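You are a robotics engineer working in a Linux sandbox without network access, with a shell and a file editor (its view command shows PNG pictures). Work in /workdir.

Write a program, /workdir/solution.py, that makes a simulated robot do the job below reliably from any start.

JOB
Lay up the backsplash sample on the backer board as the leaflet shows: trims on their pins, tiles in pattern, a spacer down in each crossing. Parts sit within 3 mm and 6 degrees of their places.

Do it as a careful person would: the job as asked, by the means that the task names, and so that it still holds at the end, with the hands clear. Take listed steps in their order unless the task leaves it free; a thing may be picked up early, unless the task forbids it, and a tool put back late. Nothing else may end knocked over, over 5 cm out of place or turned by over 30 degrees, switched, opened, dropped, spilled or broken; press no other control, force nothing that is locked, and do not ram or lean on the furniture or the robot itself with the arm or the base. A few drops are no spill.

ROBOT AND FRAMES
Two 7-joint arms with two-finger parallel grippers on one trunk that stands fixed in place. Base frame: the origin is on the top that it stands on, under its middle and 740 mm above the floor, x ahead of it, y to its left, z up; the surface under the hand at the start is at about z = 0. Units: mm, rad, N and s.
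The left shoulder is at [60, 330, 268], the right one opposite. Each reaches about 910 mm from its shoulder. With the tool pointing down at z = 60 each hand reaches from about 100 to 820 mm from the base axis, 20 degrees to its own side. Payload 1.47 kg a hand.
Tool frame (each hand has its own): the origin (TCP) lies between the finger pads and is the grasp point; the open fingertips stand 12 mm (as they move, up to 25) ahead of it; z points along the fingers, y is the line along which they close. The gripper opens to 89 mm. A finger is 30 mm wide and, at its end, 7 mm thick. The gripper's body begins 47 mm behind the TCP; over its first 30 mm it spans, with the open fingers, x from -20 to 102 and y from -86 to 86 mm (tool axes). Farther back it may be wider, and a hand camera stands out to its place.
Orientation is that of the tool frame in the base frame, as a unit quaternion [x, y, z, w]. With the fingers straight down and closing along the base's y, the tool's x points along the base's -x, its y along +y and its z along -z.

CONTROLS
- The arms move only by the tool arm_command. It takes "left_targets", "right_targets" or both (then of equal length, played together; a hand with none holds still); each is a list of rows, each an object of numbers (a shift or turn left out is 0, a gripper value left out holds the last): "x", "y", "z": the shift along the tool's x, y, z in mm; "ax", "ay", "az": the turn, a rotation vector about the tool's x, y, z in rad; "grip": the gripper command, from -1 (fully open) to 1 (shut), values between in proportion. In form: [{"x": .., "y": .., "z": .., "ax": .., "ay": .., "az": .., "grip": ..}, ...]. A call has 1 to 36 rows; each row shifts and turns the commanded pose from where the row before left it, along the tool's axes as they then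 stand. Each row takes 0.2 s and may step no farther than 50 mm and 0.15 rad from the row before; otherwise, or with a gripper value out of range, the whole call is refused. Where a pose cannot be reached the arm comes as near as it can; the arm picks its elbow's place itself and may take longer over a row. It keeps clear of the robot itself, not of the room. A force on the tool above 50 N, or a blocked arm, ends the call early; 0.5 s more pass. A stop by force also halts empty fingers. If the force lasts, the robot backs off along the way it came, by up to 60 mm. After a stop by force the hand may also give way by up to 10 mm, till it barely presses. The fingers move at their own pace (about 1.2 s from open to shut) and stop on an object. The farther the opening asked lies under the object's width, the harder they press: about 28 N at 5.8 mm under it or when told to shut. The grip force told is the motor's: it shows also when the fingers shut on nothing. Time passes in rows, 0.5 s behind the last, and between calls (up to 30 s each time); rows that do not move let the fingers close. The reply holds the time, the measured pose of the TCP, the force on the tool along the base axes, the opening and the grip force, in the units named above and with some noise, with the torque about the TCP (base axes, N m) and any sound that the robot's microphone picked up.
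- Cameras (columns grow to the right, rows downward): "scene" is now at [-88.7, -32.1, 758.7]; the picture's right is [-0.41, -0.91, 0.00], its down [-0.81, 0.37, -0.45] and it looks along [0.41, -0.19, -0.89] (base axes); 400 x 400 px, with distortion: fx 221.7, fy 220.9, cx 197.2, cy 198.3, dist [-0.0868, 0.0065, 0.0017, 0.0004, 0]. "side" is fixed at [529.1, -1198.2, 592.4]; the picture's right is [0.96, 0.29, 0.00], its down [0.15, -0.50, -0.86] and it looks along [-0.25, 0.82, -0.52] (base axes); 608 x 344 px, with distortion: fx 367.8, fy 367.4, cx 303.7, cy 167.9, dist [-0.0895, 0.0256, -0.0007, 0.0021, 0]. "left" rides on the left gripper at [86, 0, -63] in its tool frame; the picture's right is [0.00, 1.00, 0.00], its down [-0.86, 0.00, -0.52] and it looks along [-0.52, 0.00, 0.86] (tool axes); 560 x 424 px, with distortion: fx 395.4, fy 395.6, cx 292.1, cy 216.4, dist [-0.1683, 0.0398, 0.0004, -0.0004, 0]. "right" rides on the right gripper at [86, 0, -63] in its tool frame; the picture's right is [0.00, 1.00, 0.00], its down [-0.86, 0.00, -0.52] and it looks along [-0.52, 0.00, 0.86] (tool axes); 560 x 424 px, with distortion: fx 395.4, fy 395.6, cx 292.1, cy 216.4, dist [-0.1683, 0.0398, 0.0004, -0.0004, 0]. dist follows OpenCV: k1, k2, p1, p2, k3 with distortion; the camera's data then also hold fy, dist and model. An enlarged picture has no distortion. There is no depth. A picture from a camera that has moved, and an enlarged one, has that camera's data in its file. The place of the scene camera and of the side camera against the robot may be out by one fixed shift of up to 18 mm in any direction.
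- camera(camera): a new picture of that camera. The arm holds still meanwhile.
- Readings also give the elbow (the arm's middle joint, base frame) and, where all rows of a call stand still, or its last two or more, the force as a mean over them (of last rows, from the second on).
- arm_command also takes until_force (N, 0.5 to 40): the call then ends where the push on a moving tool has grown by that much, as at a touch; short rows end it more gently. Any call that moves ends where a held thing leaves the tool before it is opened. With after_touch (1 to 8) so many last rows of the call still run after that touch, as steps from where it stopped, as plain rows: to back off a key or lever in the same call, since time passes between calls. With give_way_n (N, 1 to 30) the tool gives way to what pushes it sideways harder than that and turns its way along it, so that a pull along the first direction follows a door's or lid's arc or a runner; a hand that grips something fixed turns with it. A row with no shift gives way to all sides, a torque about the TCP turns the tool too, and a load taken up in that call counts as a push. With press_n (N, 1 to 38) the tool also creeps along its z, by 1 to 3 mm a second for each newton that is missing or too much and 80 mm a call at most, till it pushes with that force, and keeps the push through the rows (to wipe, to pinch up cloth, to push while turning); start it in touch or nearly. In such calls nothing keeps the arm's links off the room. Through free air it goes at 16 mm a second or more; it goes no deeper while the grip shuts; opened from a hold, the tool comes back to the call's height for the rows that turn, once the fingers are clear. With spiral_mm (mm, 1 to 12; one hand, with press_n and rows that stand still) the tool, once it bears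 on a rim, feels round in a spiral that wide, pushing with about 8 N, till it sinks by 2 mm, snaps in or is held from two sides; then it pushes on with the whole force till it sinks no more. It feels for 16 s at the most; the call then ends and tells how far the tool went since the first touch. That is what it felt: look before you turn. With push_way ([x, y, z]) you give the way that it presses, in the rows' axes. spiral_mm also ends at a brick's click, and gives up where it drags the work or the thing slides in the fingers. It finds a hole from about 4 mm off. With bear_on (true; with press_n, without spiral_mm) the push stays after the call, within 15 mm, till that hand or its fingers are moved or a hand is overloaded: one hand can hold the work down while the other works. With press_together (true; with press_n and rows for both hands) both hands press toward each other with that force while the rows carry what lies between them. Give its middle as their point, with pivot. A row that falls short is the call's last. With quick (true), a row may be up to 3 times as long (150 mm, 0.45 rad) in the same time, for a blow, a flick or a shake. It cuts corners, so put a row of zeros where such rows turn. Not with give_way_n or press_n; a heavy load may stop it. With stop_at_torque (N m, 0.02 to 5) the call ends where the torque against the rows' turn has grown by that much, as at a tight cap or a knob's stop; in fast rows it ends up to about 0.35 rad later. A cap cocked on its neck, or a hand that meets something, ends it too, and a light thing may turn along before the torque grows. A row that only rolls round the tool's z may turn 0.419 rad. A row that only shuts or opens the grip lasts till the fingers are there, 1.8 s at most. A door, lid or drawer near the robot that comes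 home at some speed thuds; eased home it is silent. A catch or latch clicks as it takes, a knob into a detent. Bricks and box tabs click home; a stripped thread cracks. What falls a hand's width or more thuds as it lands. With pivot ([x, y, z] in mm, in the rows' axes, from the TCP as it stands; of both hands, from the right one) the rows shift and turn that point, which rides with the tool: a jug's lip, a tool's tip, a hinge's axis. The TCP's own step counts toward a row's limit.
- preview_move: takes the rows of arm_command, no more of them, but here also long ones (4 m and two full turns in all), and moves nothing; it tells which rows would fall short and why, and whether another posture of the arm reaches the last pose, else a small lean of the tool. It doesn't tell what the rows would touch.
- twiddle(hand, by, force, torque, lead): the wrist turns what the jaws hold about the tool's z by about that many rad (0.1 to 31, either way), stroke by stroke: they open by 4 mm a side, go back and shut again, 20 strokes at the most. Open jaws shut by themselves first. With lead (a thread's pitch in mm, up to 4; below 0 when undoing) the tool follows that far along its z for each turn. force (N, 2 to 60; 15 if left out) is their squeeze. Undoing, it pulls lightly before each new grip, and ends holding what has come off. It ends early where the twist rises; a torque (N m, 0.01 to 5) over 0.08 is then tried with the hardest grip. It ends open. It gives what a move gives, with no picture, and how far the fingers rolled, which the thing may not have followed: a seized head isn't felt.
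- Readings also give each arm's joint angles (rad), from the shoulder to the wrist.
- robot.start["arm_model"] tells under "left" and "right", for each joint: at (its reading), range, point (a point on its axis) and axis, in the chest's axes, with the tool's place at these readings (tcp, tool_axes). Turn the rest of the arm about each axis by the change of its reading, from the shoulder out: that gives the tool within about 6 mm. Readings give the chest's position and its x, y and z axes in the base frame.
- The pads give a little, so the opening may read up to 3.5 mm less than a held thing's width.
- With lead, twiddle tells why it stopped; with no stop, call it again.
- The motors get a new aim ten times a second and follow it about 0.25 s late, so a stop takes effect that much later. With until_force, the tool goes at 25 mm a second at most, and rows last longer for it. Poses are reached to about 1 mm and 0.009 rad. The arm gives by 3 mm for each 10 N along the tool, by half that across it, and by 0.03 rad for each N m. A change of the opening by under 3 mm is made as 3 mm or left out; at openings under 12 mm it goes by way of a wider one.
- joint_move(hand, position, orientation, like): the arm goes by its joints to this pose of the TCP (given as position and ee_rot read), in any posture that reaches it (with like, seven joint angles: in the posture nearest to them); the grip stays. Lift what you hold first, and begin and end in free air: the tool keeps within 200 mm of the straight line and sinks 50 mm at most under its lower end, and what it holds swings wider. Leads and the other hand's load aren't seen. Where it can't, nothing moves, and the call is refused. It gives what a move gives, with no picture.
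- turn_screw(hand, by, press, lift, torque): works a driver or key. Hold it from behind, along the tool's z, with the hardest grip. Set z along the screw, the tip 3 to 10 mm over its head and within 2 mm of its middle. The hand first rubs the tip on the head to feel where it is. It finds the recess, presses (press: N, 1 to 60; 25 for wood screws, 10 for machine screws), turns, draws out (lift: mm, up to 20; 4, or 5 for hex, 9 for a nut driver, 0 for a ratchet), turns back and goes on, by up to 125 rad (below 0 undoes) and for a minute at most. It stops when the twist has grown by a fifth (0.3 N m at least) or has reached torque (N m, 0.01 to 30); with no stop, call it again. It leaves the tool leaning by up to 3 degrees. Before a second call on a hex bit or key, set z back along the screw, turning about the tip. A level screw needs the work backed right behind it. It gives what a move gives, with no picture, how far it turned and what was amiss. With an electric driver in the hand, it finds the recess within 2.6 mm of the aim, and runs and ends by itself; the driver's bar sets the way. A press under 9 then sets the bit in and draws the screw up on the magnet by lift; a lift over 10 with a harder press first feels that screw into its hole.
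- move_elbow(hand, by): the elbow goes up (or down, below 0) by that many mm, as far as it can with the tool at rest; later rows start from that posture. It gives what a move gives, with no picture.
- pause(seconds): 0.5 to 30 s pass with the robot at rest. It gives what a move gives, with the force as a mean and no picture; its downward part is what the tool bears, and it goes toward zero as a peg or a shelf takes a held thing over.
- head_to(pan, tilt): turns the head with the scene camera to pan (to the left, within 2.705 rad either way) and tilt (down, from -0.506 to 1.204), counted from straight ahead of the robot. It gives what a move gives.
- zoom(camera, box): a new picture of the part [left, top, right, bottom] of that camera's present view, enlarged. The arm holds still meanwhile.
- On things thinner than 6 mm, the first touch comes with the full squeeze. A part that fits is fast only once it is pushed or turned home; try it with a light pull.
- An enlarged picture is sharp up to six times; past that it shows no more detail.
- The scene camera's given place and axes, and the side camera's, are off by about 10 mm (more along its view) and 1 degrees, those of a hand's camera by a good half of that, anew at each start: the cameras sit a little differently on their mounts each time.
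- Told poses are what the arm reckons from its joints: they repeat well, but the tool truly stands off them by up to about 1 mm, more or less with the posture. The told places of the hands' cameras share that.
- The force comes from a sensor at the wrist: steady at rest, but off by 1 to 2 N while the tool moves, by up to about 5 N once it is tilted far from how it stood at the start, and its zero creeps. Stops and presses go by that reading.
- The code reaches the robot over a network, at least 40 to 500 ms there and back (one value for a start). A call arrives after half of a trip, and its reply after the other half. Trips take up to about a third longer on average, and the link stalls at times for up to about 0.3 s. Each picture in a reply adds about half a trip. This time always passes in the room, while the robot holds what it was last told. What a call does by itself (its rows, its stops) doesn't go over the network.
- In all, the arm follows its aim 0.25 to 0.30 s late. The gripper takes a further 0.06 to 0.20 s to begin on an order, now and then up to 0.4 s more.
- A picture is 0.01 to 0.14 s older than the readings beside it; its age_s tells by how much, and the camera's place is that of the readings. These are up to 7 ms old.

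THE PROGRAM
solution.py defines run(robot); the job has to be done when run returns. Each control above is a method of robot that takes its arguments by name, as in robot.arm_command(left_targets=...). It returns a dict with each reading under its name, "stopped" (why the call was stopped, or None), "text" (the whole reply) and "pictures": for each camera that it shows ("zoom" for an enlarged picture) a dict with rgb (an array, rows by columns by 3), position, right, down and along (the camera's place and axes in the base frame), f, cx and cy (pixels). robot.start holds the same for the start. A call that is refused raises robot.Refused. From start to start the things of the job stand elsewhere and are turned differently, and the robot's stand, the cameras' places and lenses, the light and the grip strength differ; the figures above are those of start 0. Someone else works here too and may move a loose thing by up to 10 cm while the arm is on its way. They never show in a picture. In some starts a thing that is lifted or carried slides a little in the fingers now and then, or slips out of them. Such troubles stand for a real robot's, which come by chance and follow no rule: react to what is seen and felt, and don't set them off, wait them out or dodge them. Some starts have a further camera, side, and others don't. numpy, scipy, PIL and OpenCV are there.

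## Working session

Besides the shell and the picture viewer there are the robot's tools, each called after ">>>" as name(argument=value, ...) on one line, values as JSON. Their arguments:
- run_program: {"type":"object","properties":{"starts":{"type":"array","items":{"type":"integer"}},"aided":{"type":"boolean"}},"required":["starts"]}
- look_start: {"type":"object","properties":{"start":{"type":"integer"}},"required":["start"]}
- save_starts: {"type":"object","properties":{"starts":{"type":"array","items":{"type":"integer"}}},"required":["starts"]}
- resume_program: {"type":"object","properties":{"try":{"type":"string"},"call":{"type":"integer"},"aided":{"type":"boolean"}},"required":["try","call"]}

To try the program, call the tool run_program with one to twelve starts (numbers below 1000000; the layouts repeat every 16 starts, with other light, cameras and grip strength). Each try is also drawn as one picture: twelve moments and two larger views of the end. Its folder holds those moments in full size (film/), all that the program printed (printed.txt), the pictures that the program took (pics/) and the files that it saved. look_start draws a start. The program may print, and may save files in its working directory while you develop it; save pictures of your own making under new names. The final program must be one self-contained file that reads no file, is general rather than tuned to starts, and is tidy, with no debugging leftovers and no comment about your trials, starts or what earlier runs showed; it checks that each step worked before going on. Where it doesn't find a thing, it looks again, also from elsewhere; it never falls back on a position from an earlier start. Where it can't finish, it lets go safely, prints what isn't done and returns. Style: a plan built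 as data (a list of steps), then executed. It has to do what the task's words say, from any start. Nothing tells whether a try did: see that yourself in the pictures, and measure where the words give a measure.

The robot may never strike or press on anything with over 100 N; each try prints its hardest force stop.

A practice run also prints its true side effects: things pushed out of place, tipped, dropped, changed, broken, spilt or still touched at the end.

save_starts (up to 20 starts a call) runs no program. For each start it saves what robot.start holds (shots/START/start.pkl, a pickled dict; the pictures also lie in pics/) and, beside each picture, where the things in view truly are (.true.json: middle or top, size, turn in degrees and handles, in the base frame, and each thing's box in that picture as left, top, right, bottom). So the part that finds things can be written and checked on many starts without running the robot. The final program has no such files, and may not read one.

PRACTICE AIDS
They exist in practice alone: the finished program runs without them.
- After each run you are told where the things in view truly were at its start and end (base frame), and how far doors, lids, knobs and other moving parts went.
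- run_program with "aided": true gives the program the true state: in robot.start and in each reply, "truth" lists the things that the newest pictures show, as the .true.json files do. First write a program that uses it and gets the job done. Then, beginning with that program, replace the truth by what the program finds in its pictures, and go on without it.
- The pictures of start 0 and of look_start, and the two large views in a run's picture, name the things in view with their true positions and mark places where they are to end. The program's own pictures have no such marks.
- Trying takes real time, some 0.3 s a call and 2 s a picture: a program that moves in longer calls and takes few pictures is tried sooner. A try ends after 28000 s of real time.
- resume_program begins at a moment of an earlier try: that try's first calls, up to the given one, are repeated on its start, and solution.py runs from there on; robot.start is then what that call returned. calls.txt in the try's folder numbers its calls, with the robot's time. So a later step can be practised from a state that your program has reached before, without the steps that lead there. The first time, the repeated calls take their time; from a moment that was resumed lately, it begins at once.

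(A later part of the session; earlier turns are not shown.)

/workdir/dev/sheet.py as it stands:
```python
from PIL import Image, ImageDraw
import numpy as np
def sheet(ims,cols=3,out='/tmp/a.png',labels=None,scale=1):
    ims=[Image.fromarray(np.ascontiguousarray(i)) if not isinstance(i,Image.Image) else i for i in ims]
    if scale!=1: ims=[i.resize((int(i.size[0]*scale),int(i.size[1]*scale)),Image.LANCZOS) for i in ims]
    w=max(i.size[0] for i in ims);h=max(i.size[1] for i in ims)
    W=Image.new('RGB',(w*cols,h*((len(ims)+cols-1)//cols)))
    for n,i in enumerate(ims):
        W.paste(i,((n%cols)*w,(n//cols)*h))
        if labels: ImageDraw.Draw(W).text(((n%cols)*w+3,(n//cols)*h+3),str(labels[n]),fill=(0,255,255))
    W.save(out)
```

```bash
cd /workdir && cat src/p7_handler.py src/p8_job.py
```

```text
# ------------------------------------------------------------------------------- handling parts

HOVER_HEIGHT = 15.0         # a held part is lined up this far over its place
SLID = spread(5, 0.4, 2, 0.5, 0.005, 0.5)               # how a part may have shifted between the pads
SPACER_SLID = spread(3, 0.4, 0.02, 0.005, 0.005, 4)
TIPPED = spread(0, 0, 2, 0.5, 5, 0)
DRAG_LEANS = (0, -0.35, 0.35, 0.6, 0.75)


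class Handler(Bench):
    """Picks parts up, carries them, sets them down and slides them."""

    def __init__(self, robot):
        super().__init__(robot)
        self.held = None            # the route on which a part is in the fingers
        self.snags = []             # grasps on the way to which a finger met something unseen
        self.variety = 0.0          # grows with each setback, so that other routes get their turn
        self.chance = np.random.default_rng(0)

    def carry_routes(self, part, place=None, plain=False):
        """Ways to pick a part up and, if a place is given, to set it down there."""
        kind, flat, routes = part.kind, level(part.at), []
        grips = [(kind.shifts[0], kind.leans[0], 12)] if plain else itertools.product(kind.shifts, kind.leans, (12, 6))
        turns = [0] if place is None else np.arange(0, 2 * PI, kind.symmetry)
        tip_height = kind.tip_height + 2.5 * (tilt(part.at) > 0.02)
        for (shift, lean, room), side, turn in itertools.product(grips, range(kind.sides), turns):
            hold = (pose(yaw=2 * PI * side / kind.sides) @ pose(shift, 0, tip_height + 11 * abs(lean))
                    @ FINGERS_DOWN @ pitched(lean) @ pose(z=-fingertip(kind.width)))
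            if any(alike(part.at @ hold, snag, 12, 25) for snag in self.snags):
                continue
            stops = [at_height(flat @ hold, LOOK_HEIGHT + flat[2, 3]), part.at @ hold,
                     at_height(flat, CARRY_HEIGHT) @ hold]
            cost = abs(shift) / 10 + 40 * abs(lean) + (12 - room) / 3 + self.variety * self.chance.random()
            if place is not None:
                above = at_height(place @ pose(yaw=turn), CARRY_HEIGHT)
                end = place @ pose(yaw=turn) @ (RIGHTED if kind is FALLEN else pose())
                stops += [above @ hold, raised(end, HOVER_HEIGHT) @ hold, end @ hold]
                cost += apart(flat, end) / 300 + abs(wrap(heading(above) - heading(flat))) / 3
                if not kind.is_spacer and (end @ hold)[:2, 0] @ (end - self.board)[:2, 3] > 50:
                    cost += 2.5         # from outside, the camera would see the trim in front of the tile's end
            routes.append(Route(stops, kind.width + room, cost, part=part, hold=hold, turn=turn))
        return routes

    def approach(self, parts, routes_for):
        """Bring a hand over one of the parts and look at it closely.  Gives the route on, or None."""
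        route = self.enter([route for part in parts for route in routes_for(part)])
        if route is None:
            return None
        for _ in range(4):
            arm, part, viewpoint = route.arm, route.part, route.arm.aim
            self.note(arm.picture(), part)
            route = self.enter(routes_for(part))
            if route is None:
                raise Setback(f"a {part.kind.name} lies otherwise than it seemed")
            if route.arm is arm and alike(arm.aim, viewpoint, 35, 50):
                return route
        raise Setback("no steady way to a part was found")

    def pick_up(self, route):
        arm, part, drop = route.arm, route.part, 28
        arm.go(raised(route.stops[GRASP], drop))
        self.note(arm.picture(), part)
        grasp = part.at @ route.hold
        if not alike(grasp, route.stops[GRASP], 5, 20 if part.kind.is_spacer else 5):
            raise Setback(f"the {part.kind.name} has moved")
        if not alike(raised(grasp, drop), arm.aim, 1, 1):
            arm.go(raised(grasp, drop))
        if arm.feel_down(drop, 5) > 2.5:
            self.snags += [grasp, grasp @ pose(yaw=PI)]
            raise Setback("a finger met something on its way down")
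        arm.set_opening(part.kind.width - 7)
        if abs(arm.opening - part.kind.width + 0.5) > 3:
            arm.set_opening(route.opening)
            raise Setback(f"the fingers did not close on the {part.kind.name}")
        route.hold = inverse(part.at) @ at_height(grasp, arm.tool[2, 3])
        self.loose.remove(part)
        self.held = route

    def still_holds(self):
        return self.held is not None and self.held.arm.opening > self.held.part.kind.width - 4.5

    def check_hold(self):
        if not self.still_holds():
            raise Setback(f"the {self.held.part.kind.name} slipped out")

    def carry(self):
        route = self.held
        route.arm.go(*route.legs[LIFT], *route.legs[CARRY])
        route.arm.go(*route.legs[HOVER], until_force=10)
        self.check_hold()

    def in_hand(self, picture):
        """Where the held part is.  It counts as tipped between the pads only where that clearly shows."""
        route, kind = self.held, self.held.part.kind
        alike_behind = [solid.grown(2).as_backdrop() for solid in self.spacer_solids() if kind is SPACER]

        def worth(fit):
            return fit.support * (fit.pinning > 6) - apart(fit.at, picture.tool @ inverse(route.hold)) / 300

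        def best_fit(slides, pitches, spreads):
            guesses = [picture.tool @ pose(slide, 0, 15) @ pitched(pitch) @ pose(z=-15) @ inverse(route.hold)
                       for slide in slides for pitch in pitches]
            return max((picture.fit(kind.model, guess, spreads, 4, alike_behind, guess @ pose(yaw=heading(route.hold)))
                        for guess in guesses), key=worth)

        slid = SPACER_SLID if kind is SPACER else SLID
        fit = best_fit((0, -6, 6), (0,), slid)
        if worth(fit) < 0.75:
            tipped = best_fit(range(-32, 33, 8), (0, -0.12, 0.12, -0.25, 0.25), np.maximum(slid, TIPPED))
            fit = tipped if worth(tipped) > worth(fit) + 0.2 else fit
        if worth(fit) < 0.5:
            raise Setback(f"the {kind.name} is not seen between the fingers")
        route.hold = inverse(fit.at) @ picture.tool
        return fit.at

    def let_go(self, part):
        """Open the fingers and lift them off what they held, which is now that loose part."""
        arm = self.held.arm
        arm.set_opening(part.kind.width + RELEASE)
        self.held = None
        self.loose.append(part)
        arm.go(raised(arm.aim, 24))

    def put_down(self, part, tool):
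        """Lower the held part onto whatever is under it, which is expected with the tool at that pose."""
        arm = self.held.arm
        arm.feel_down((arm.aim - tool)[2, 3] + 4, 3, slowly=9)
        self.let_go(part)

    def put_back(self):
        """Return the held part along its way to where it lay."""
        route, arm = self.held, self.held.arm
        way = [route.stops[LIFT], *route.legs[CARRY]]
        reached = np.argmin([apart(arm.aim, each) + 50 * norm(untwist(inverse(arm.aim) @ each)[3:]) for each in way])
        arm.follow([at_height(arm.aim, way[0][2, 3]), *way[reached::-1]])
        at = self.resting(route.part.kind, arm.tool @ inverse(route.hold), self.low_things())
        self.put_down(Part(route.part.kind, at), at @ route.hold)

    # Parts that cannot be taken straight to their place.

    def free_spots(self, part, near):
        """Poses on the bare table where the part has room, the nearest first."""
        cells, solids = self.cells[self.off_worktop(self.cells) < -35], self.low_things(part) + self.screens()
        around = part.kind.footprint(22, 1)
        for cell in cells[np.argsort(norm(cells - near))]:
            if self.is_table[norm(self.cells - cell) < part.kind.body.half[0] + 10].all():
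                for turn in np.arange(0, part.kind.symmetry, PI / 4):
                    spot = pose(*cell, heading(self.board) + turn)
                    if all(solid.distance(apply(spot, around)).min() > 0 for solid in solids):
                        yield spot

    def move_aside(self, parts, onward=None):
        """Take one of the parts to a free spot, from which it can go on to a place if one is given."""
        for part in parts:
            if not self.possible(self.carry_routes(part)):
                continue
            near = (part.at + (part.at if onward is None else onward))[:3, 3] / 2
            for spot in itertools.islice(self.free_spots(part, near), 120):
                if onward is not None and not self.possible(self.carry_routes(Part(part.kind, spot), onward, True)):
                    continue
                route = self.approach([part], lambda each, spot=spot: self.carry_routes(each, spot))
                if route is not None:
                    self.pick_up(route)
                    self.carry()
                    self.put_down(Part(SPACER if part.kind is FALLEN else part.kind, spot), route.stops[SEAT])
                    return True
        return False

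    def touches(self, part, alongs, leans):
        """Poses, in a part's frame and with their costs, in which shut fingers can press on it."""
        touches = []
        for along, lean, k in itertools.product(alongs, leans, range(24)):
            tip = pose(*apply(part.at, (along, 0, part.kind.height + 3)), heading(part.at) + k * PI / 12)
            tool = tip @ FINGERS_DOWN @ pitched(lean) @ pose(10 * np.sign(lean), 0, -fingertip(0))
            touches.append((inverse(part.at) @ tool, 8 * abs(lean) + abs(along) / 8 + (k % 6 > 0) / 2))
        return touches

    def drag_routes(self, part, shift, touches):
        """Ways to slide a part under the fingertips."""
        changes = (pose(z=60 if norm(shift) > 14 else 30), pose(), pose(*shift))
        return [Route([change @ part.at @ touch for change in changes], 0,
                      cost + self.variety * self.chance.random(), part=part) for touch, cost in touches]

    @staticmethod
    def drag(route):
        """Slide the route's part from its second stop to its third."""
        arm, (above, start, end) = route.arm, route.stops
        shift = end @ inverse(start)
        arm.go(raised(start, 4))
        arm.feel_down(12, 3)
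        arm.follow([shift @ arm.aim], step=5, press_n=4, push_way=(-arm.aim[2, :3]).tolist())
        route.part.at = shift @ route.part.at
        arm.aim = arm.tool
        arm.follow([at_height(arm.aim, above[2, 3])])
        arm.aim = arm.tool

    def slid(self, part, shift):
        """The part as it would lie after sliding that far, or None if it would run into something."""
        solids, at, count = self.low_things(part), part.at, int(norm(shift) / 8) + 1
        rim = part.kind.footprint(-1 if norm(shift) < 40 else 4)

        def overlap(frame):
            points = apply(frame, rim)
            screened = any(solid.distance(points).min() == 0 for solid in self.screens())
            return np.inf if screened else (self.ground(points, solids) - points[:, 2]).clip(2).sum() - 2 * len(rim)

        for _ in range(count):
            moved = pose(*shift / count) @ at
            if overlap(moved) > overlap(at) + 1:
                return None
            at = self.resting(part.kind, moved, solids)
        return Part(part.kind, at)

    def useful_shifts(self, part, by):
        """Slides of about that length after which a part can be taken, then such as bring it nearer."""
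        def remoteness(at):
            return apart(at, self.board) + max(min(arm.polar(at)[0] for arm in self.arms), 600)

        shifts = [apply(pose(yaw=heading(part.at) + k * PI / 8), (length, 0, 0))[:2]
                  for length in (16, 30, 45, 70, 100, 150) for k in range(16)]
        nearer = []
        for shift in sorted(shifts, key=lambda s: abs(norm(s) - by) + 0.6 * remoteness(pose(*s) @ part.at)):
            short_of_it = self.slid(part, shift) and self.slid(part, 0.75 * shift)
            if not short_of_it or tilt(short_of_it.at) > 0.02:
                continue
            if self.possible([replace(route, part=part) for route in self.carry_routes(short_of_it, plain=True)]):
                yield shift
            elif remoteness(short_of_it.at) < remoteness(part.at) - 45:
                nearer.append(shift)
        yield from nearer

    def drag_clear(self, parts, by):
        """Slide one of the parts to where it is easier to take."""
        for part in parts:
            end = max(part.kind.body.half[0] - 15, 0)
            touches = [touch for touch in self.touches(part, {0, -end, end}, DRAG_LEANS)
                       if self.possible(self.drag_routes(part, (0, 0), [touch]))]
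            for shift in self.useful_shifts(part, by) if touches else ():
                route = self.approach([part], lambda each, shift=shift: self.drag_routes(each, shift, touches))
                if route is not None:
                    self.drag(route)
                    part.at = self.resting(part.kind, part.at, self.low_things(part))
                    self.note(route.arm.picture(), part)
                    return True
        return False

    def fetch(self, kind, place):
        """Pick up a part of the kind and bring it over the place, clearing the board of strays first."""
        for attempt in range(8):
            strays = [part for part in self.loose if self.on_board(part)]
            parts = (strays or [part for part in self.loose if part.kind is kind]
                     or [part for part in self.loose if part.kind.hue == kind.hue])
            in_the_way = len(strays) > 1 or any(part.kind is not kind for part in parts)
            route = None if in_the_way else self.approach(parts, lambda part: self.carry_routes(part, place))
            if route is not None:
                self.pick_up(route)
                self.carry()
                return
            if not (self.move_aside(parts, None if in_the_way else place)
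                    or self.drag_clear(parts, min(25 + 20 * attempt, 70))):
                break
        self.loose = [part for part in self.loose if part not in parts]      # they have to be looked for afresh
        raise Setback(f"no {kind.name} can be brought to its place")


# -------------------------------------------------------------------------------------- the job

ATTEMPTS = 10
ON_BOARD = spread(3, 3, 0.02, 0.01, 0.01, 3)
ALLOWED = 2.4               # the misfit at which a part no longer counts as laid
PECKS = ((0, 0), (0, 0), (1, 0), (-1, 0), (0, 1), (0, -1), (1, 1), (-1, -1), (1, -1), (-1, 1))


class Job(Handler):
    """Lays the parts on the board and checks them there."""

    def target(self, step):
        """Where the step's part is to be set down, in the board's frame."""
        if step.kind is not SPACER:
            return pose(y=step.lead) @ step.place
        corners = np.vstack([apply(at, lattice(*((-half, half) for half in laid.kind.body.half[:2]), (0,)))
                             for laid, at in self.laid.items() if laid.lead])
        nearest = np.sort(corners[np.argsort(norm(corners - step.place[:3, 3]))[:4]], axis=0)
        return pose(*nearest[1:3].mean(axis=0))         # the middle of what the four tiles leave open

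    def line_up(self, place):
        """The tool pose that puts the held part at the place, from pictures that show part and board."""
        arm, kind = self.held.arm, self.held.part.kind
        for _ in range(3):
            picture = arm.picture()
            at = self.in_hand(picture)
            board = self.register(picture, [kind.body.at(at)])
            seen = inverse(board) @ at
            seen = level(seen) if tilt(seen) < 0.035 else seen
            board = level(board)
            goal = board @ place @ pose(yaw=self.held.turn) @ inverse(seen) @ inverse(board) @ picture.tool
            if tilt(goal) > 0.36 or apart(goal, picture.tool) > 40:
                raise Setback(f"the {kind.name} has slid too far in the fingers")
            if alike(raised(goal, HOVER_HEIGHT), picture.tool, 3, 2):
                break
            arm.go(raised(goal, HOVER_HEIGHT))
        return goal

    def seat(self, step, place):
        """Lower the held part till it is down, starting afresh whenever it lands on something."""
        arm = self.held.arm
        inward = -2.5 * np.sign(step.x) * (step.lead > 0)        # keeps a tile off the trim beside it
        for x, y in PECKS:
            goal = self.line_up(place)
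            start = pose(*self.board[:2, :2] @ (x + inward, y), HOVER_HEIGHT - 3) @ goal
            arm.go_exactly(start)
            short = arm.feel_down(HOVER_HEIGHT, 4 if step.lead else 7)
            self.check_hold()
            if short < 7:
                break
            arm.go(raised(arm.aim, 5), raised(goal, HOVER_HEIGHT))
        else:
            raise Setback(f"the {step.kind.name} does not go down")
        if step.lead:
            arm.go_exactly(at_height(goal, arm.tool[2, 3] + 0.5))

    def fit_on_board(self, picture, kind, at, board, but=None):
        """Fit a part near a pose in the board's frame, minding what stands in front of it."""
        solids = [BATTEN.at(board), *(step.kind.body.at(board @ laid) for step, laid in self.laid.items() if step is not but),
                  *(part.solid for part in self.loose if apart(part.at, board @ at) > 10)]
        solids = [solid.grown(1.5) for solid in solids] + self.screens()
        fits = []
        for x, y in ((0, 0), (6, 0), (-6, 0), (0, 6), (0, -6)):
            fits.append(picture.fit(kind.model, board @ pose(x, y) @ at_height(at, BOARD_TOP), ON_BOARD, 4, solids))
            if fits[0].support > 0.85:
                break
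        return max(fits, key=lambda fit: fit.merit - 4 * (fit is not fits[0]))

    def gauge(self, picture, part, pinning=0):
        """Measure a part that lies on the board.  Gives its pose in the board's frame, and that frame."""
        board = self.register(picture)
        fit = self.fit_on_board(picture, part.kind, inverse(self.board) @ part.at, board)
        if fit.support < 0.55 or fit.pinning < pinning:
            raise Setback(f"the {part.kind.name} does not lie where it was put")
        at = at_height(level(inverse(board) @ fit.at), BOARD_TOP)
        part.at = self.board @ at
        return at, level(board)

    def close_view(self, step):
        """A picture from straight over a part's inner end, where its height does not distort the measure."""
        routes, half = [], step.kind.body.half[0] * (step.lead > 0)
        for end in (-np.sign(step.x),) if step.x else (-1, 1):
            for yaw, back, cost in ((PI * (end < 0), 68, 0), (PI / 2, 45, 2), (-PI / 2, 45, 2)):
                tool = self.board @ pose(step.x + half * end, step.y, 78, yaw) @ pose(-back) @ FINGERS_DOWN
                routes.append(Route([tool], self.active.opening, cost + self.variety * self.chance.random()))
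        route = self.enter(routes)
        if route is None:
            raise Setback(f"there is no view of the {step.name}")
        return route.arm.picture()

    def push_home(self, step, part, at, board):
        """Close the joint by pushing the tile with the back of a finger, where there is room for that."""
        def tool(y, lift, opening, turn):
            y += (step.kind.width + opening) / 2 + FINGER_THICKNESS
            z = BOARD_TOP + 3 + lift + fingertip(opening)
            return at_height(board @ pose(at[0, 3], y, 0, turn), z) @ FINGERS_DOWN

        route = self.enter([
            Route([tool(y, lift, opening, turn) for y, lift in ((at[1, 3] + 6, 20), (at[1, 3] + 6, 0), (step.y + 3, 0))],
                  opening, cost, part=part) for opening, cost in ((14, 0), (0, 1)) for turn in (0, PI)])
        if route is None:
            return
        arm = route.arm
        if arm.feel_down(20, 5) > 2:
            raise Setback("a finger met something on its way down")
        arm.follow([route.stops[2]], step=3, until_force=6)
        left = 2
        for _ in range(5):
            part.at = self.board @ pose(at[0, 3], step.y + left, BOARD_TOP)
            left = self.gauge(arm.picture(), part)[0][1, 3] - step.y
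            if left < 0.5:
                break
            arm.follow([pose(*self.board[:2, 1] * -0.9 * left) @ arm.aim], step=2, until_force=6)
            left *= 0.2
        part.at = self.board @ pose(at[0, 3], step.y + left, BOARD_TOP)
        back = pose(*self.board[:2, 1] * 3) @ arm.aim
        arm.go(back, raised(back, 35))

    def true_up(self, step, part):
        """Slide a tile under a fingertip till it measures right.  Gives its last measure."""
        for tolerance in (1.0, 1.1, 1.3, 1.6, 2.0, np.inf):
            at, _ = self.gauge(self.close_view(step), part, pinning=5)
            if self.misfit(step, at) < tolerance:
                return at
            askew = abs(wrap(heading(at))) > 0.02
            points = lattice((-36, 36) if askew else (0,), (0,), (0,))
            errors = apply(step.place, points) - apply(at, points)
            worst = norm(errors).argmax()
            touches = self.touches(part, points[worst, :1], DRAG_LEANS)
            route = self.enter(self.drag_routes(part, self.board[:2, :2] @ errors[worst, :2], touches))
            if route is None:
                return at
            self.drag(route)

    @staticmethod
    def misfit(step, at):
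        """How far a part is off its place: the larger of its shift in mm and its turn in degrees."""
        turn = np.degrees(wrap(heading(at) - step.yaw, step.kind.symmetry))
        if step.kind is SPACER:         # the tiles hold it more closely than it can be measured
            return max(apart(at, step.place) / 1.6, abs(turn) / 2.5)
        return max(apart(at, step.place), abs(turn))

    def is_set_down(self, step, part):
        """Whether the part lies flat on the board at the step's place, or square and straight in front of it."""
        at = inverse(self.board) @ part.at
        lead = np.clip(at[1, 3] - step.y, 0, 2 * step.lead)
        return (part.kind is step.kind and abs(at[2, 3] - BOARD_TOP) < 2 and tilt(at) < 0.02
                and self.misfit(step, pose(y=-lead) @ at) < (7 if step.lead else 3.5))

    def finish(self, step, part, picture):
        """Measure a part that is set down and bring a tile home; then it counts as laid."""
        part.at = turned_like(part.at, self.board @ step.place, step.kind.symmetry)
        at, board = self.gauge(picture, part)
        if step.lead and self.is_set_down(step, part) and not self.is_locked(step):
            if at[1, 3] - step.y > 5:
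                self.push_home(step, part, at, board)
            at = self.true_up(step, part)
        if self.misfit(step, at) > ALLOWED:
            raise Setback(f"the {step.name} is off its place")
        self.loose.remove(part)
        self.laid[step] = at

    def lay(self, step):
        for part in self.loose:
            if self.variety < 3 and self.is_set_down(step, part):
                self.finish(step, part, self.close_view(step))
                return
        place = self.target(step)
        self.fetch(step.kind, self.board @ place)
        self.seat(step, place)
        part = Part(step.kind, self.board @ place)
        self.let_go(part)
        self.finish(step, part, self.active.picture())

    def is_locked(self, step):
        """Whether a spacer holds the step's tile, and hides its end."""
        return step.lead and any(other.kind is SPACER and abs(other.x - step.x) < 60 and abs(other.y - step.y) < 35
                                 for other in self.laid)

    def doubtful_steps(self):
        """The steps whose parts look shifted in some picture of the whole board, and right in none."""
        self.viewpoints, doubted, cleared = [], set(), set()
        for picture in self.sweep(apply(self.board, [at[:3, 3] for at in self.laid.values()]), 170, most=4):
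            board = self.register(picture)
            self.note(picture)
            for step, at in self.laid.items():
                fit = self.fit_on_board(picture, step.kind, at, board, but=step)
                shifted = self.misfit(step, inverse(board) @ fit.at) > max(2.2, self.misfit(step, at) + 0.7)
                if fit.support < 0.4 or shifted and not self.is_locked(step):
                    doubted.update([step] * (fit.match.in_view > 30))
                elif fit.hits > 20 and (fit.pinning > 3 or self.is_locked(step)):
                    cleared.add(step)
        return [step for step in PLAN if step in doubted - cleared]

    def look_over(self):
        """Check what is laid and not covered.  A tile that has shifted is slid back."""
        try:
            steps = self.doubtful_steps()
        except Setback:
            self.refind_board()
            steps = self.doubtful_steps()
        for step in steps:
            part = Part(step.kind, self.board @ self.laid[step])
            over_it = apply(part.at, step.kind.footprint(0, step.kind.height + 3))
            if all(other.solid.distance(over_it).min() > 4 for other in self.loose):
                del self.laid[step]
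                self.loose.append(part)
                self.finish(step, part, self.close_view(step))

    def empty_hand(self):
        """Let go of whatever is held, at a safe place, and lift the hand."""
        if self.still_holds():
            self.put_back()
        self.held = None
        if self.active is not None:
            self.withdraw(self.active)

    def recover(self, step):
        """After a setback: free the hand, check the board and find the part for the step again."""
        near = self.active.tool[:3, 3]
        self.empty_hand()
        self.search([step.kind], near)
        if self.laid:
            self.look_over()

    def work(self):
        """Do the first open step of the plan till none is left, trying each again after setbacks."""
        setbacks, troubled = dict.fromkeys(PLAN, 0), False
        while self.open_steps():
            step = self.open_steps()[0]
            self.variety = setbacks[step] // 2 * 2.0
            try:
                if troubled:
                    self.recover(step)
                else:
                    self.lay(step)
                    if setbacks[step]:          # what fell may have moved or hidden other parts
                        self.search(KINDS)
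                    if step.then_check:
                        self.look_over()
                    self.snags = []
                troubled = False
            except Setback:
                setbacks[step] += 1
                if setbacks[step] == ATTEMPTS:
                    raise
                troubled = True

    def stand_clear(self):
        try:
            self.empty_hand()
        except Setback as setback:
            print(f"While letting go: {setback}.")
        if self.active is not None:
            self.park(self.active)


def run(robot):
    job = Job(robot)
    try:
        job.survey()
        job.work()
    except Setback as setback:
        print(f"Stopped: {setback}.")
    job.stand_clear()
    missing = [step.name for step in job.open_steps()]
    print("Not done: " + "; ".join(missing) if missing else "The sample is laid up.")
```

```bash
cd /workdir && cat dev/util.py dev/show.py dev/drops.py; ls; ls dev; ls tries 2>/dev/null | tail -20
```

```text
import sys,pickle,time,json,glob; sys.path[:0]=['/workdir','/workdir/dev']
from main import *
import main
from sheet import sheet
np.set_printoptions(precision=2,suppress=True,linewidth=220)
def P(T):
    if T is None: return 'None'
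    return f"({T[0,3]:.1f},{T[1,3]:.1f},{T[2,3]:.1f} y{np.degrees(heading(T)):.1f})"
class FakeRobot:
    def __init__(s,n): s.start=pickle.load(open(f'/workdir/shots/{n}/start.pkl','rb'))
def draw(pic,items,scale=1.0,base=None):
    im=cv2.resize(pic.rgb,None,fx=scale,fy=scale,interpolation=cv2.INTER_CUBIC) if base is None else base
    for it,col in items:
        if isinstance(it,Solid):
            sk=outline(it,(0,0,0),2); f=np.einsum('nfk,nk->nf',sk[:,2:4],pic.eye-sk[:,0])>0
            px=pic.pixels(sk[f[:,0]!=f[:,1],0])
        elif isinstance(it,Fit):
            for p in it.match.pixels: cv2.circle(im,tuple(np.rint(((p+.5)*scale-.5)*4).astype(int)),3,(255,255,0),-1,cv2.LINE_AA,2)
            px=pic.pixels(apply(it.at,it.match.points))
        else: px=pic.pixels(it)
        for p in px: cv2.circle(im,tuple(np.rint(((p+.5)*scale-.5)*4).astype(int)),3,col,-1,cv2.LINE_AA,2)
    return im
def load(run):
    d=glob.glob(f'/workdir/runs/{run}*')[0] if not run.startswith('/') else run
    out=[]
    with open(d+'/pics.pkl','rb') as f:
        while True:
            try: out.append(pickle.load(f))
            except (EOFError,pickle.UnpicklingError): break
    return out
def restore(s,cls=None,calib=None):
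    b=(cls or getattr(main,'Job',Bench))(FakeRobot(0))
    arm=b.arms[s['side']=='right']
    c=calib or s
    arm.tool,arm.opening,arm.mount,arm.grey,arm.board=s['tool'],s['opening'],c['mount'],c['grey'],c['armboard']
    arm.aim=arm.tool; arm.angles=s['angles']
    b.board,b.leaflet=c['board'],c['leaflet']
    if b.leaflet is not None: b.tall+=[CARD.at(b.leaflet),CARD_FOOT.at(b.leaflet)]
    if b.board is not None:
        b.cells=apply(b.board,lattice(np.arange(-600,601,40),np.arange(-440,441,40),(0,))); b.is_table=np.zeros(len(b.cells),bool)
    K={k.name:k for k in (*KINDS,FALLEN)}; S={t.name:t for t in PLAN}
    S.update({f'row {t.name[-1]}, {t.name[:-9]}':t for t in PLAN})
    b.loose=[Part(K[n],at,d) for n,at,d in s['loose']]; b.laid={S[n]:at for n,at in s['laid'].items()}
    if s.get('worktop') is not None: b.add_to_worktop(s['worktop'])
    elif b.leaflet is not None:
        b.add_to_worktop(b.board_points(b.board))
        for p in b.loose: b.add_to_worktop(apply(p.at,p.kind.footprint(0)))
    b.active=arm
    pic=Picture(dict(s['shot'],rgb=cv2.imdecode(s['png'],1)),arm); pic.n=s['n']
    return b,pic
import sys; sys.path.insert(0,'/workdir/dev')
from util import *
# usage: show.py run:n run:n ... ; draws known loose parts
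ims=[];lab=[];C={}
for a in sys.argv[1:]:
    run,n=a.split(':'); run=run if '_' in run else glob.glob(f'/workdir/runs/*_start{run}')[-1].split('/')[-1]
    if run not in C: C[run]={s['n']:s for s in load(run)}
    for k in n.split(','):
        b,pic=restore(C[run][int(k)]); nxt=C[run].get(int(k)+1,C[run][int(k)]); K={x.name:x for x in (*KINDS,FALLEN)}
        items=[(K[nm].body.at(at),(255,0,255)) for nm,at,_ in nxt['loose']]+[(s,(0,255,255)) for s in b.tall[2:]]
        ims.append(draw(pic,items)); lab.append(f'{run[-3:]} #{k}')
sheet(ims,cols=min(3,len(ims)),out='/tmp/v.png',labels=lab)


_carry = Handler.carry
def _carry2(self):
    rng = _S.setdefault('rng', np.random.default_rng(int(abs(self.board[0, 3]) * 1000)))
    route = self.held
    if rng.random() < (0.2 if route.part.kind.is_spacer else 0.33) and route.part.kind is not FALLEN:
        path = [*route.legs[LIFT], *route.legs[CARRY], *route.legs[HOVER]]
        k = min(int(len(path) * rng.random() ** 0.4 * 1.08), len(path) - 1)
        route.arm.go(*path[:k + 1]); _log('INJECT drop', route.part.kind.name, _p(inverse(self.board) @ route.arm.tool))
        route.arm.set_opening(route.part.kind.width + 10); route.arm.set_opening(route.part.kind.width - 7)
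        self.check_hold()
        raise Setback('dropped, but still held')
    _carry(self)
Handler.carry = _carry2
dev
main.py
pics
runs
shots
solution.py
src
start0
L
S
base.py
build.py
bundle0.py
cam.py
drops.py
ed.py
elbow.py
fallen.py
hand_eval.py
holds.py
hook.py
job.py
kin0.py
links.py
links2.py
lost.py
note_eval.py
only_survey.py
place_stats.py
plan_test.py
probe.py
probe2.py
prop_data.py
sheet.py
show.py
sim.py
t1.py
t3.py
t_kin.py
util.py
vis_eval.py
```

```bash
cd /workdir && ls runs | tail -12; W=170 dev/L 022_start232 | grep -a -v "^ *$" | grep -a -n "=====\|SETBACK\|DOUBT\|INJECT\|ODD" | head -60
```

```text
020_start223
021_start0
021_start3
021_start6
022_start213
022_start224
022_start227
022_start230
022_start232
022_start234
022_start235
022_start236
124:[ 164.3 c85] INJECT drop trim (-169.8,-1.5,53.9 y-90.0)
125:[ 166.5 c87] SETBACK the trim slipped out
134:[ 173.5 c94] measure ODD #28 fallen spacer (476.5,-200.2,0.0 y154.1)
156:[ 209.5 c111] measure ODD #35 fallen spacer (467.2,-186.5,0.0 y138.3)
235:[ 386.7 c204] INJECT drop trim (-169.6,7.5,53.6 y90.0)
236:[ 389.0 c206] SETBACK dropped, but still held
264:[ 444.4 c236] measure ODD #69 fallen spacer (453.7,-384.8,0.0 y-13.5)
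342:[ 600.2 c319] SETBACK no trim can be brought to its place
357:[ 619.2 c332] measure ODD #98 fallen spacer (456.9,-377.4,0.0 y129.2)
448:[ 805.7 c428] SETBACK no trim can be brought to its place
499:[ 883.1 c474] measure ODD #143 fallen spacer (458.3,-377.4,0.0 y-23.2)
556:[1017.7 c543] SETBACK no trim can be brought to its place
571:[1043.3 c557] measure ODD #165 fallen spacer (462.1,-388.4,0.0 y130.7)
587:[1070.5 c569] measure ODD #170 fallen spacer (462.9,-189.6,0.0 y111.6)
668:[1239.4 c654] SETBACK no trim can be brought to its place
680:[1247.8 c662] measure ODD #199 fallen spacer (476.7,-198.7,0.0 y159.1)
708:[1296.5 c686] measure ODD #208 fallen spacer (465.7,-378.5,0.0 y61.4)
733:[1353.3 c714] measure ODD #216 fallen spacer (478.7,-465.9,0.0 y-103.7)
781:[1463.9 c773] SETBACK no trim can be brought to its place
891:[1700.1 c896] SETBACK no trim can be brought to its place
906:[1724.5 c910] measure ODD #270 fallen spacer (476.6,-466.7,0.0 y-95.7)
1004:[1909.2 c1006] SETBACK no trim can be brought to its place
1114:[2133.4 c1124] SETBACK no trim can be brought to its place
```

```bash
cd /workdir && cat dev/hook.py; cat src/p1_geometry.py
```

```text
# ---- development hooks (not part of the final program)
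import pickle as _pickle, time as _time, traceback as _tb, functools as _ft
np.set_printoptions(precision=2, suppress=True, linewidth=220)
_LOG = open('log.txt', 'w', buffering=1)
_S = dict(t=0, n=0, job=None, calls=0)
def _log(*a):
    print(f"[{_S['t']:6.1f} c{_S['calls']}]", *a, file=_LOG)
def _p(T):
    if T is None: return 'None'
    u = np.degrees(untwist(inverse(level(T)) @ T @ (FINGERS_DOWN if T[2, 2] < 0 else np.eye(4)))[3:5])
    return f"({T[0,3]:.1f},{T[1,3]:.1f},{T[2,3]:.1f} y{np.degrees(heading(T)):.1f}" + (f" tilt{u[0]:.1f},{u[1]:.1f})" if np.abs(u).max() > 0.45 else ")")
class _Robot:
    def __init__(s, r): s._r = r; s.start = r.start; s.Refused = r.Refused
    def __getattr__(s, name):
        f = getattr(s._r, name)
        def call(**kw):
            _S['calls'] += 1
            try: r = f(**kw)
            except s.Refused as e:
                _log('REFUSED', name, str(e)[:250]); raise
            _S['t'] = r.get('t', _S['t'])
            if name == 'preview_move':
                if 'fall short' in r['text']: _log('PREVIEW', r['text'][:400].replace('\n', ' '))
            elif name in ('camera', 'zoom'): _S['last'] = r
            else:
                h = kw.get('hand') or ('left' if 'left_targets' in kw else 'right')
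                T = frame_of(r[h + '_position'], Rotation.from_quat(r[h + '_ee_rot']).as_matrix().T)
                extra = {k: v for k, v in kw.items() if k in ('until_force', 'press_n', 'spiral_mm')}
                if name == 'joint_move': extra = 'dq %.2f' % np.abs(np.array(kw['like']) - r[h + '_joint angles']).max()
                snd = [l for l in r['text'].split('\n') if any(w in l.lower() for w in ('sound', 'thud', 'click', 'crack', 'heard'))]
                _log('   .', name[:5], h[0], len(kw.get(h + '_targets', [])), _p(T), 'w', r[h + '_width'], 'F', r[h + '_ft_force'], 'q', np.round(r[h + '_joint angles'], 2).tolist(), extra or '', ('STOP ' + str(r['stopped'])) if r['stopped'] else '', snd or '')
            return r
        return call
def _wrap(cls, name, show):
    f = getattr(cls, name)
    @_ft.wraps(f)
    def g(self, *a, **k):
        t = _time.process_time()
        r = f(self, *a, **k)
        try:
            m = show(self, r, *a, **k)
            if m is not None: _log(name, m, '[cpu %.2f]' % (_time.process_time() - t))
        except Exception as e: _log(name, 'logfail', repr(e))
        return r
    setattr(cls, name, g)
def _save_picture(arm, pic):
    _S['n'] += 1; pic.n = _S['n']; j = _S['job']
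    shot = dict(_S['last']['pictures'][arm.side]); ok, png = cv2.imencode('.png', shot.pop('rgb'))
    state = dict(n=pic.n, t=_S['t'], side=arm.side, shot=shot, png=png, tool=arm.tool, opening=arm.opening, mount=arm.mount, grey=arm.grey, armboard=arm.board, angles=arm.angles,
                 board=j.board, leaflet=j.leaflet, loose=[(p.kind.name, p.at, p.seen_from) for p in j.loose], laid={s.name: a for s, a in j.laid.items()}, truth=_S['last'].get('truth'), worktop=j.worktop and j.worktop.points)
    with open('pics.pkl', 'ab') as f: _pickle.dump(state, f)
    return f"#{pic.n} {arm.side}"
_wrap(Arm, 'picture', _save_picture)
_wrap(Bench, 'spot_board', lambda s, r, pic: f"#{pic.n} {_p(r[0])} {r[1]:.2f}")
_wrap(Bench, 'fit_board', lambda s, r, pic, guess, *a, **k: f"#{pic.n} hits {r.hits}/{r.match.in_view} pin{r.pinning} d {untwist(inverse(pic.tool) @ r.at @ inverse(guess) @ pic.tool) * (1, 1, 1, 57.3, 57.3, 57.3)}")
_wrap(Bench, 'calibrate', lambda s, r, arm, views: f"{arm.side} {untwist(arm.mount) * (1, 1, 1, 57.3, 57.3, 57.3)} board {_p(arm.board)} res {[round(float(np.median(np.abs(p.errors(m, arm.board)))), 2) for p, m in views]}")
_wrap(Bench, 'find_leaflet', lambda s, r, pics: _p(inverse(s.board) @ s.leaflet))
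_wrap(Bench, 'note', lambda s, r, pic, w=None: (f'wanted {_p(w.at)} ' if w else '') + f"#{pic.n} " + ' '.join(f"{k.name[:5]}:{sum(p.kind is k for p in s.loose)}" for k in KINDS))
_wrap(Bench, 'survey', lambda s, r: '\n' + '\n'.join(f"        {p.kind.name} {_p(p.at)} from {p.seen_from:.0f}" for p in s.loose))
_wrap(Mover, 'enter', lambda s, r, routes: f"{len(routes)} routes -> " + (f"{r.arm.side} cost {r.cost:.1f} " + ' '.join(_p(t) for t in r.stops) if r else 'NONE'))
_wrap(Mover, 'travel', lambda s, r, arm, q, goal: None if r else f"FAILED {arm.side} {_p(goal)} {q}")
_init = Bench.__init__
def _init2(self, robot):
    _S['job'] = self; _init(self, robot)
Bench.__init__ = _init2
_sb = Setback.__init__
def _sb2(self, *a):
    _sb(self, *a); _log('SETBACK', *a)
Setback.__init__ = _sb2
"""Lay up the backsplash sample: two trims, twelve tiles and six spacers on the backer board.

The hand cameras find the board, the leaflet (an obstacle) and the loose parts, and are calibrated
on the board's own lines.  PLAN is then worked off step by step.  Every part is lined up with the
board in one picture, set down by touch and looked at again before the next step begins.

Units are mm and rad.  Poses are 4 x 4 matrices, in the base frame unless said otherwise.
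"""
import copy
import itertools
from dataclasses import dataclass, field, replace

import cv2
import numpy as np
from scipy.ndimage import gaussian_filter1d
from scipy.optimize import linprog
from scipy.spatial import ConvexHull
from scipy.spatial.transform import Rotation

# ------------------------------------------------------------------------------------ geometry

PI = np.pi
FINGERS_DOWN = np.diag([1.0, -1.0, -1.0, 1.0])


def pose(x=0.0, y=0.0, z=0.0, yaw=0.0):
    c, s = np.cos(yaw), np.sin(yaw)
    return np.array([[c, -s, 0, x], [s, c, 0, y], [0, 0, 1, z], [0, 0, 0, 1.0]])


def twist(change):
    """The pose given by a shift and a rotation vector."""
    result = np.eye(4)
    result[:3, :3] = cv2.Rodrigues(np.array(change[3:], float))[0]
    result[:3, 3] = change[:3]
    return result


def untwist(frame):
    return np.concatenate([frame[:3, 3], cv2.Rodrigues(frame[:3, :3])[0].ravel()])


def frame_of(position, axes):
    result = np.eye(4)
    result[:3, :3] = Rotation.from_matrix(np.transpose(axes)).as_matrix()
    result[:3, 3] = position
    return result


def inverse(frame):
    return np.linalg.inv(frame)


def apply(frame, points):
    return np.asarray(points, float) @ frame[:3, :3].T + frame[:3, 3]


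def heading(frame):
    return np.arctan2(frame[1, 0], frame[0, 0])


def level(frame):
    return pose(*frame[:3, 3], heading(frame))


def tilt(frame):
    return np.arccos(min(abs(frame[2, 2]), 1))


def raised(frame, by):
    return pose(z=by) @ frame


def at_height(frame, z):
    return raised(frame, z - frame[2, 3])


def wrap(angle, period=2 * PI):
    return (angle + period / 2) % period - period / 2


def pitched(angle):
    return twist([0, 0, 0, 0, angle, 0])


def turned_like(frame, model, period):
    """The frame, turned by whole periods to head as nearly as it can like the model."""
    turn = heading(model) - heading(frame)
    return frame @ pose(yaw=turn - wrap(turn, period))


def norm(vectors):
    return np.linalg.norm(vectors, axis=-1)


def unit(vectors):
    return vectors / np.maximum(norm(vectors), 1e-9)[..., None]


def apart(a, b):
    """The level distance between two poses."""
    return norm(a[:2, 3] - b[:2, 3])


def alike(a, b, distance, degrees):
    change = untwist(inverse(a) @ b)
    return norm(change[:3]) < distance and norm(change[3:]) < np.radians(degrees)


def between(a, b, step, turn):
    """Poses on the straight way from a to b, the last being b, at most step and turn apart."""
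    change = untwist(inverse(a) @ b)
    count = int(np.ceil(max(norm(change[:3]) / step, norm(change[3:]) / turn, 1e-6)))
    return [a @ twist(change * k / count) for k in range(1, count + 1)]


def lattice(xs, ys, zs):
    return np.array(list(itertools.product(xs, ys, zs)), float)


class Solid:
    """A convex body."""

    def __init__(self, corners):
        self.hull = ConvexHull(corners)
        self.planes = np.unique(self.hull.equations.round(5), axis=0)
        self.middle = (self.hull.max_bound + self.hull.min_bound) / 2
        self.half = (self.hull.max_bound - self.hull.min_bound) / 2
        self.frame = np.eye(4)
        self.depth = 1.0        # it hides a point if it is met within this share of the way there

    def at(self, frame):
        moved = copy.copy(self)
        moved.frame = frame @ self.frame
        return moved

    def grown(self, by):
        larger = copy.copy(self)
        larger.planes, larger.half = self.planes - (0, 0, 0, by), self.half + by
        return larger

    def as_backdrop(self):
        """The body as one that also hides what is in front of it, by being of the same colour."""
        backdrop = copy.copy(self)
        backdrop.depth = np.inf
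        return backdrop

    def distance(self, points):
        """How far the points lie from the body's bounding box."""
        local = apply(inverse(self.frame), points) - self.middle
        return norm(np.maximum(np.abs(local) - self.half, 0))

    def passage(self, starts, ends):
        """The share of their way at which rays enter the body; infinite where they miss it."""
        back = inverse(self.frame)
        starts = apply(back, starts)
        rate = (apply(back, ends) - starts) @ self.planes[:, :3].T
        cut = -(0.15 + self.planes[:, 3] + starts @ self.planes[:, :3].T) / np.where(rate == 0, 1e-9, rate)
        enter = np.where(rate < 0, cut, 0).max(axis=-1)
        return np.where(enter < np.where(rate >= 0, cut, np.inf).min(axis=-1), enter, np.inf)

    def hides(self, eye, points):
        return self.passage(eye, points) < self.depth

    def top(self, points):
        """The height of the body's upper side over or under the points; zero beside it."""
        feet = points * (1, 1, 0)
        return np.maximum(100.15 - 100 * self.passage(feet + (0, 0, 100), feet), 0)


def block(*layers):
    """A body about the z axis from layers of (half length, half width, z)."""
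    return Solid(np.vstack([lattice((-x, x), (-y, y), (z,)) for x, y, z in layers]))


def box(half_length, half_width, bottom, top):
    return block((half_length, half_width, bottom), (half_length, half_width, top))


def drum(*layers):
    """A round body about the z axis from layers of (radius, z)."""
    angles = np.arange(32) * PI / 16
    return Solid([(r * np.cos(a), r * np.sin(a), z) for r, z in layers for a in angles])


# A sketch is an array of marks by which a thing is recognised.  Each mark holds a point, the way
# its edge runs, the normals of the two faces that meet there, and a tint: weights on the logarithms
# of red, green and blue whose sum falls by about one across the edge, from the thing outward.

def stroke(a, b, normals, tint, step):
    a, b = np.array(a, float), np.array(b, float)
    count = max(1, round(norm(b - a) / step))
    return np.array([[a + (b - a) * (k + 0.5) / count, unit(b - a), *normals, tint]
                     for k in range(count)])


def drawn_line(a, b, tint, step):
    return stroke(a, b, ((0, 0, 1), (0, 0, -1)), tint, step)


def placed_sketch(frame, sketch):
    moved = sketch.copy()
    moved[:, :4] = sketch[:, :4] @ frame[:3, :3].T
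    moved[:, 0] += frame[:3, 3]
    return moved


def outline(solid, tint, step):
    hull, strokes = solid.hull, []
    for face, neighbours in enumerate(hull.neighbors):
        for corner, other in enumerate(neighbours):
            normals = hull.equations[[face, other], :3]
            if face < other and normals[0] @ normals[1] < 0.999:
                a, b = hull.points[np.delete(hull.simplices[face], corner)]
                strokes.append(stroke(a, b, normals, tint, step))
    return placed_sketch(solid.frame, np.concatenate(strokes))


@dataclass
class Model:
    """What a thing looks like: its sketch, and the bodies of it that may hide some of its marks."""
    sketch: np.ndarray
    bodies: tuple = ()


def rim_probes(half_length, half_width, inside, outside, step):
    """Pairs of points just inside and just outside a rectangle."""
    pairs = []
    for sign in (-1, 1):
        for x in np.linspace(inside - half_length, half_length - inside, round(2 * half_length / step)):
            pairs.append([(x, sign * (half_width - inside)), (x, sign * (half_width + outside))])
        for y in np.linspace(inside - half_width, half_width - inside, max(3, round(2 * half_width / step))):
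            pairs.append([(sign * (half_length - inside), y), (sign * (half_length + outside), y)])
    return np.array(pairs)
```

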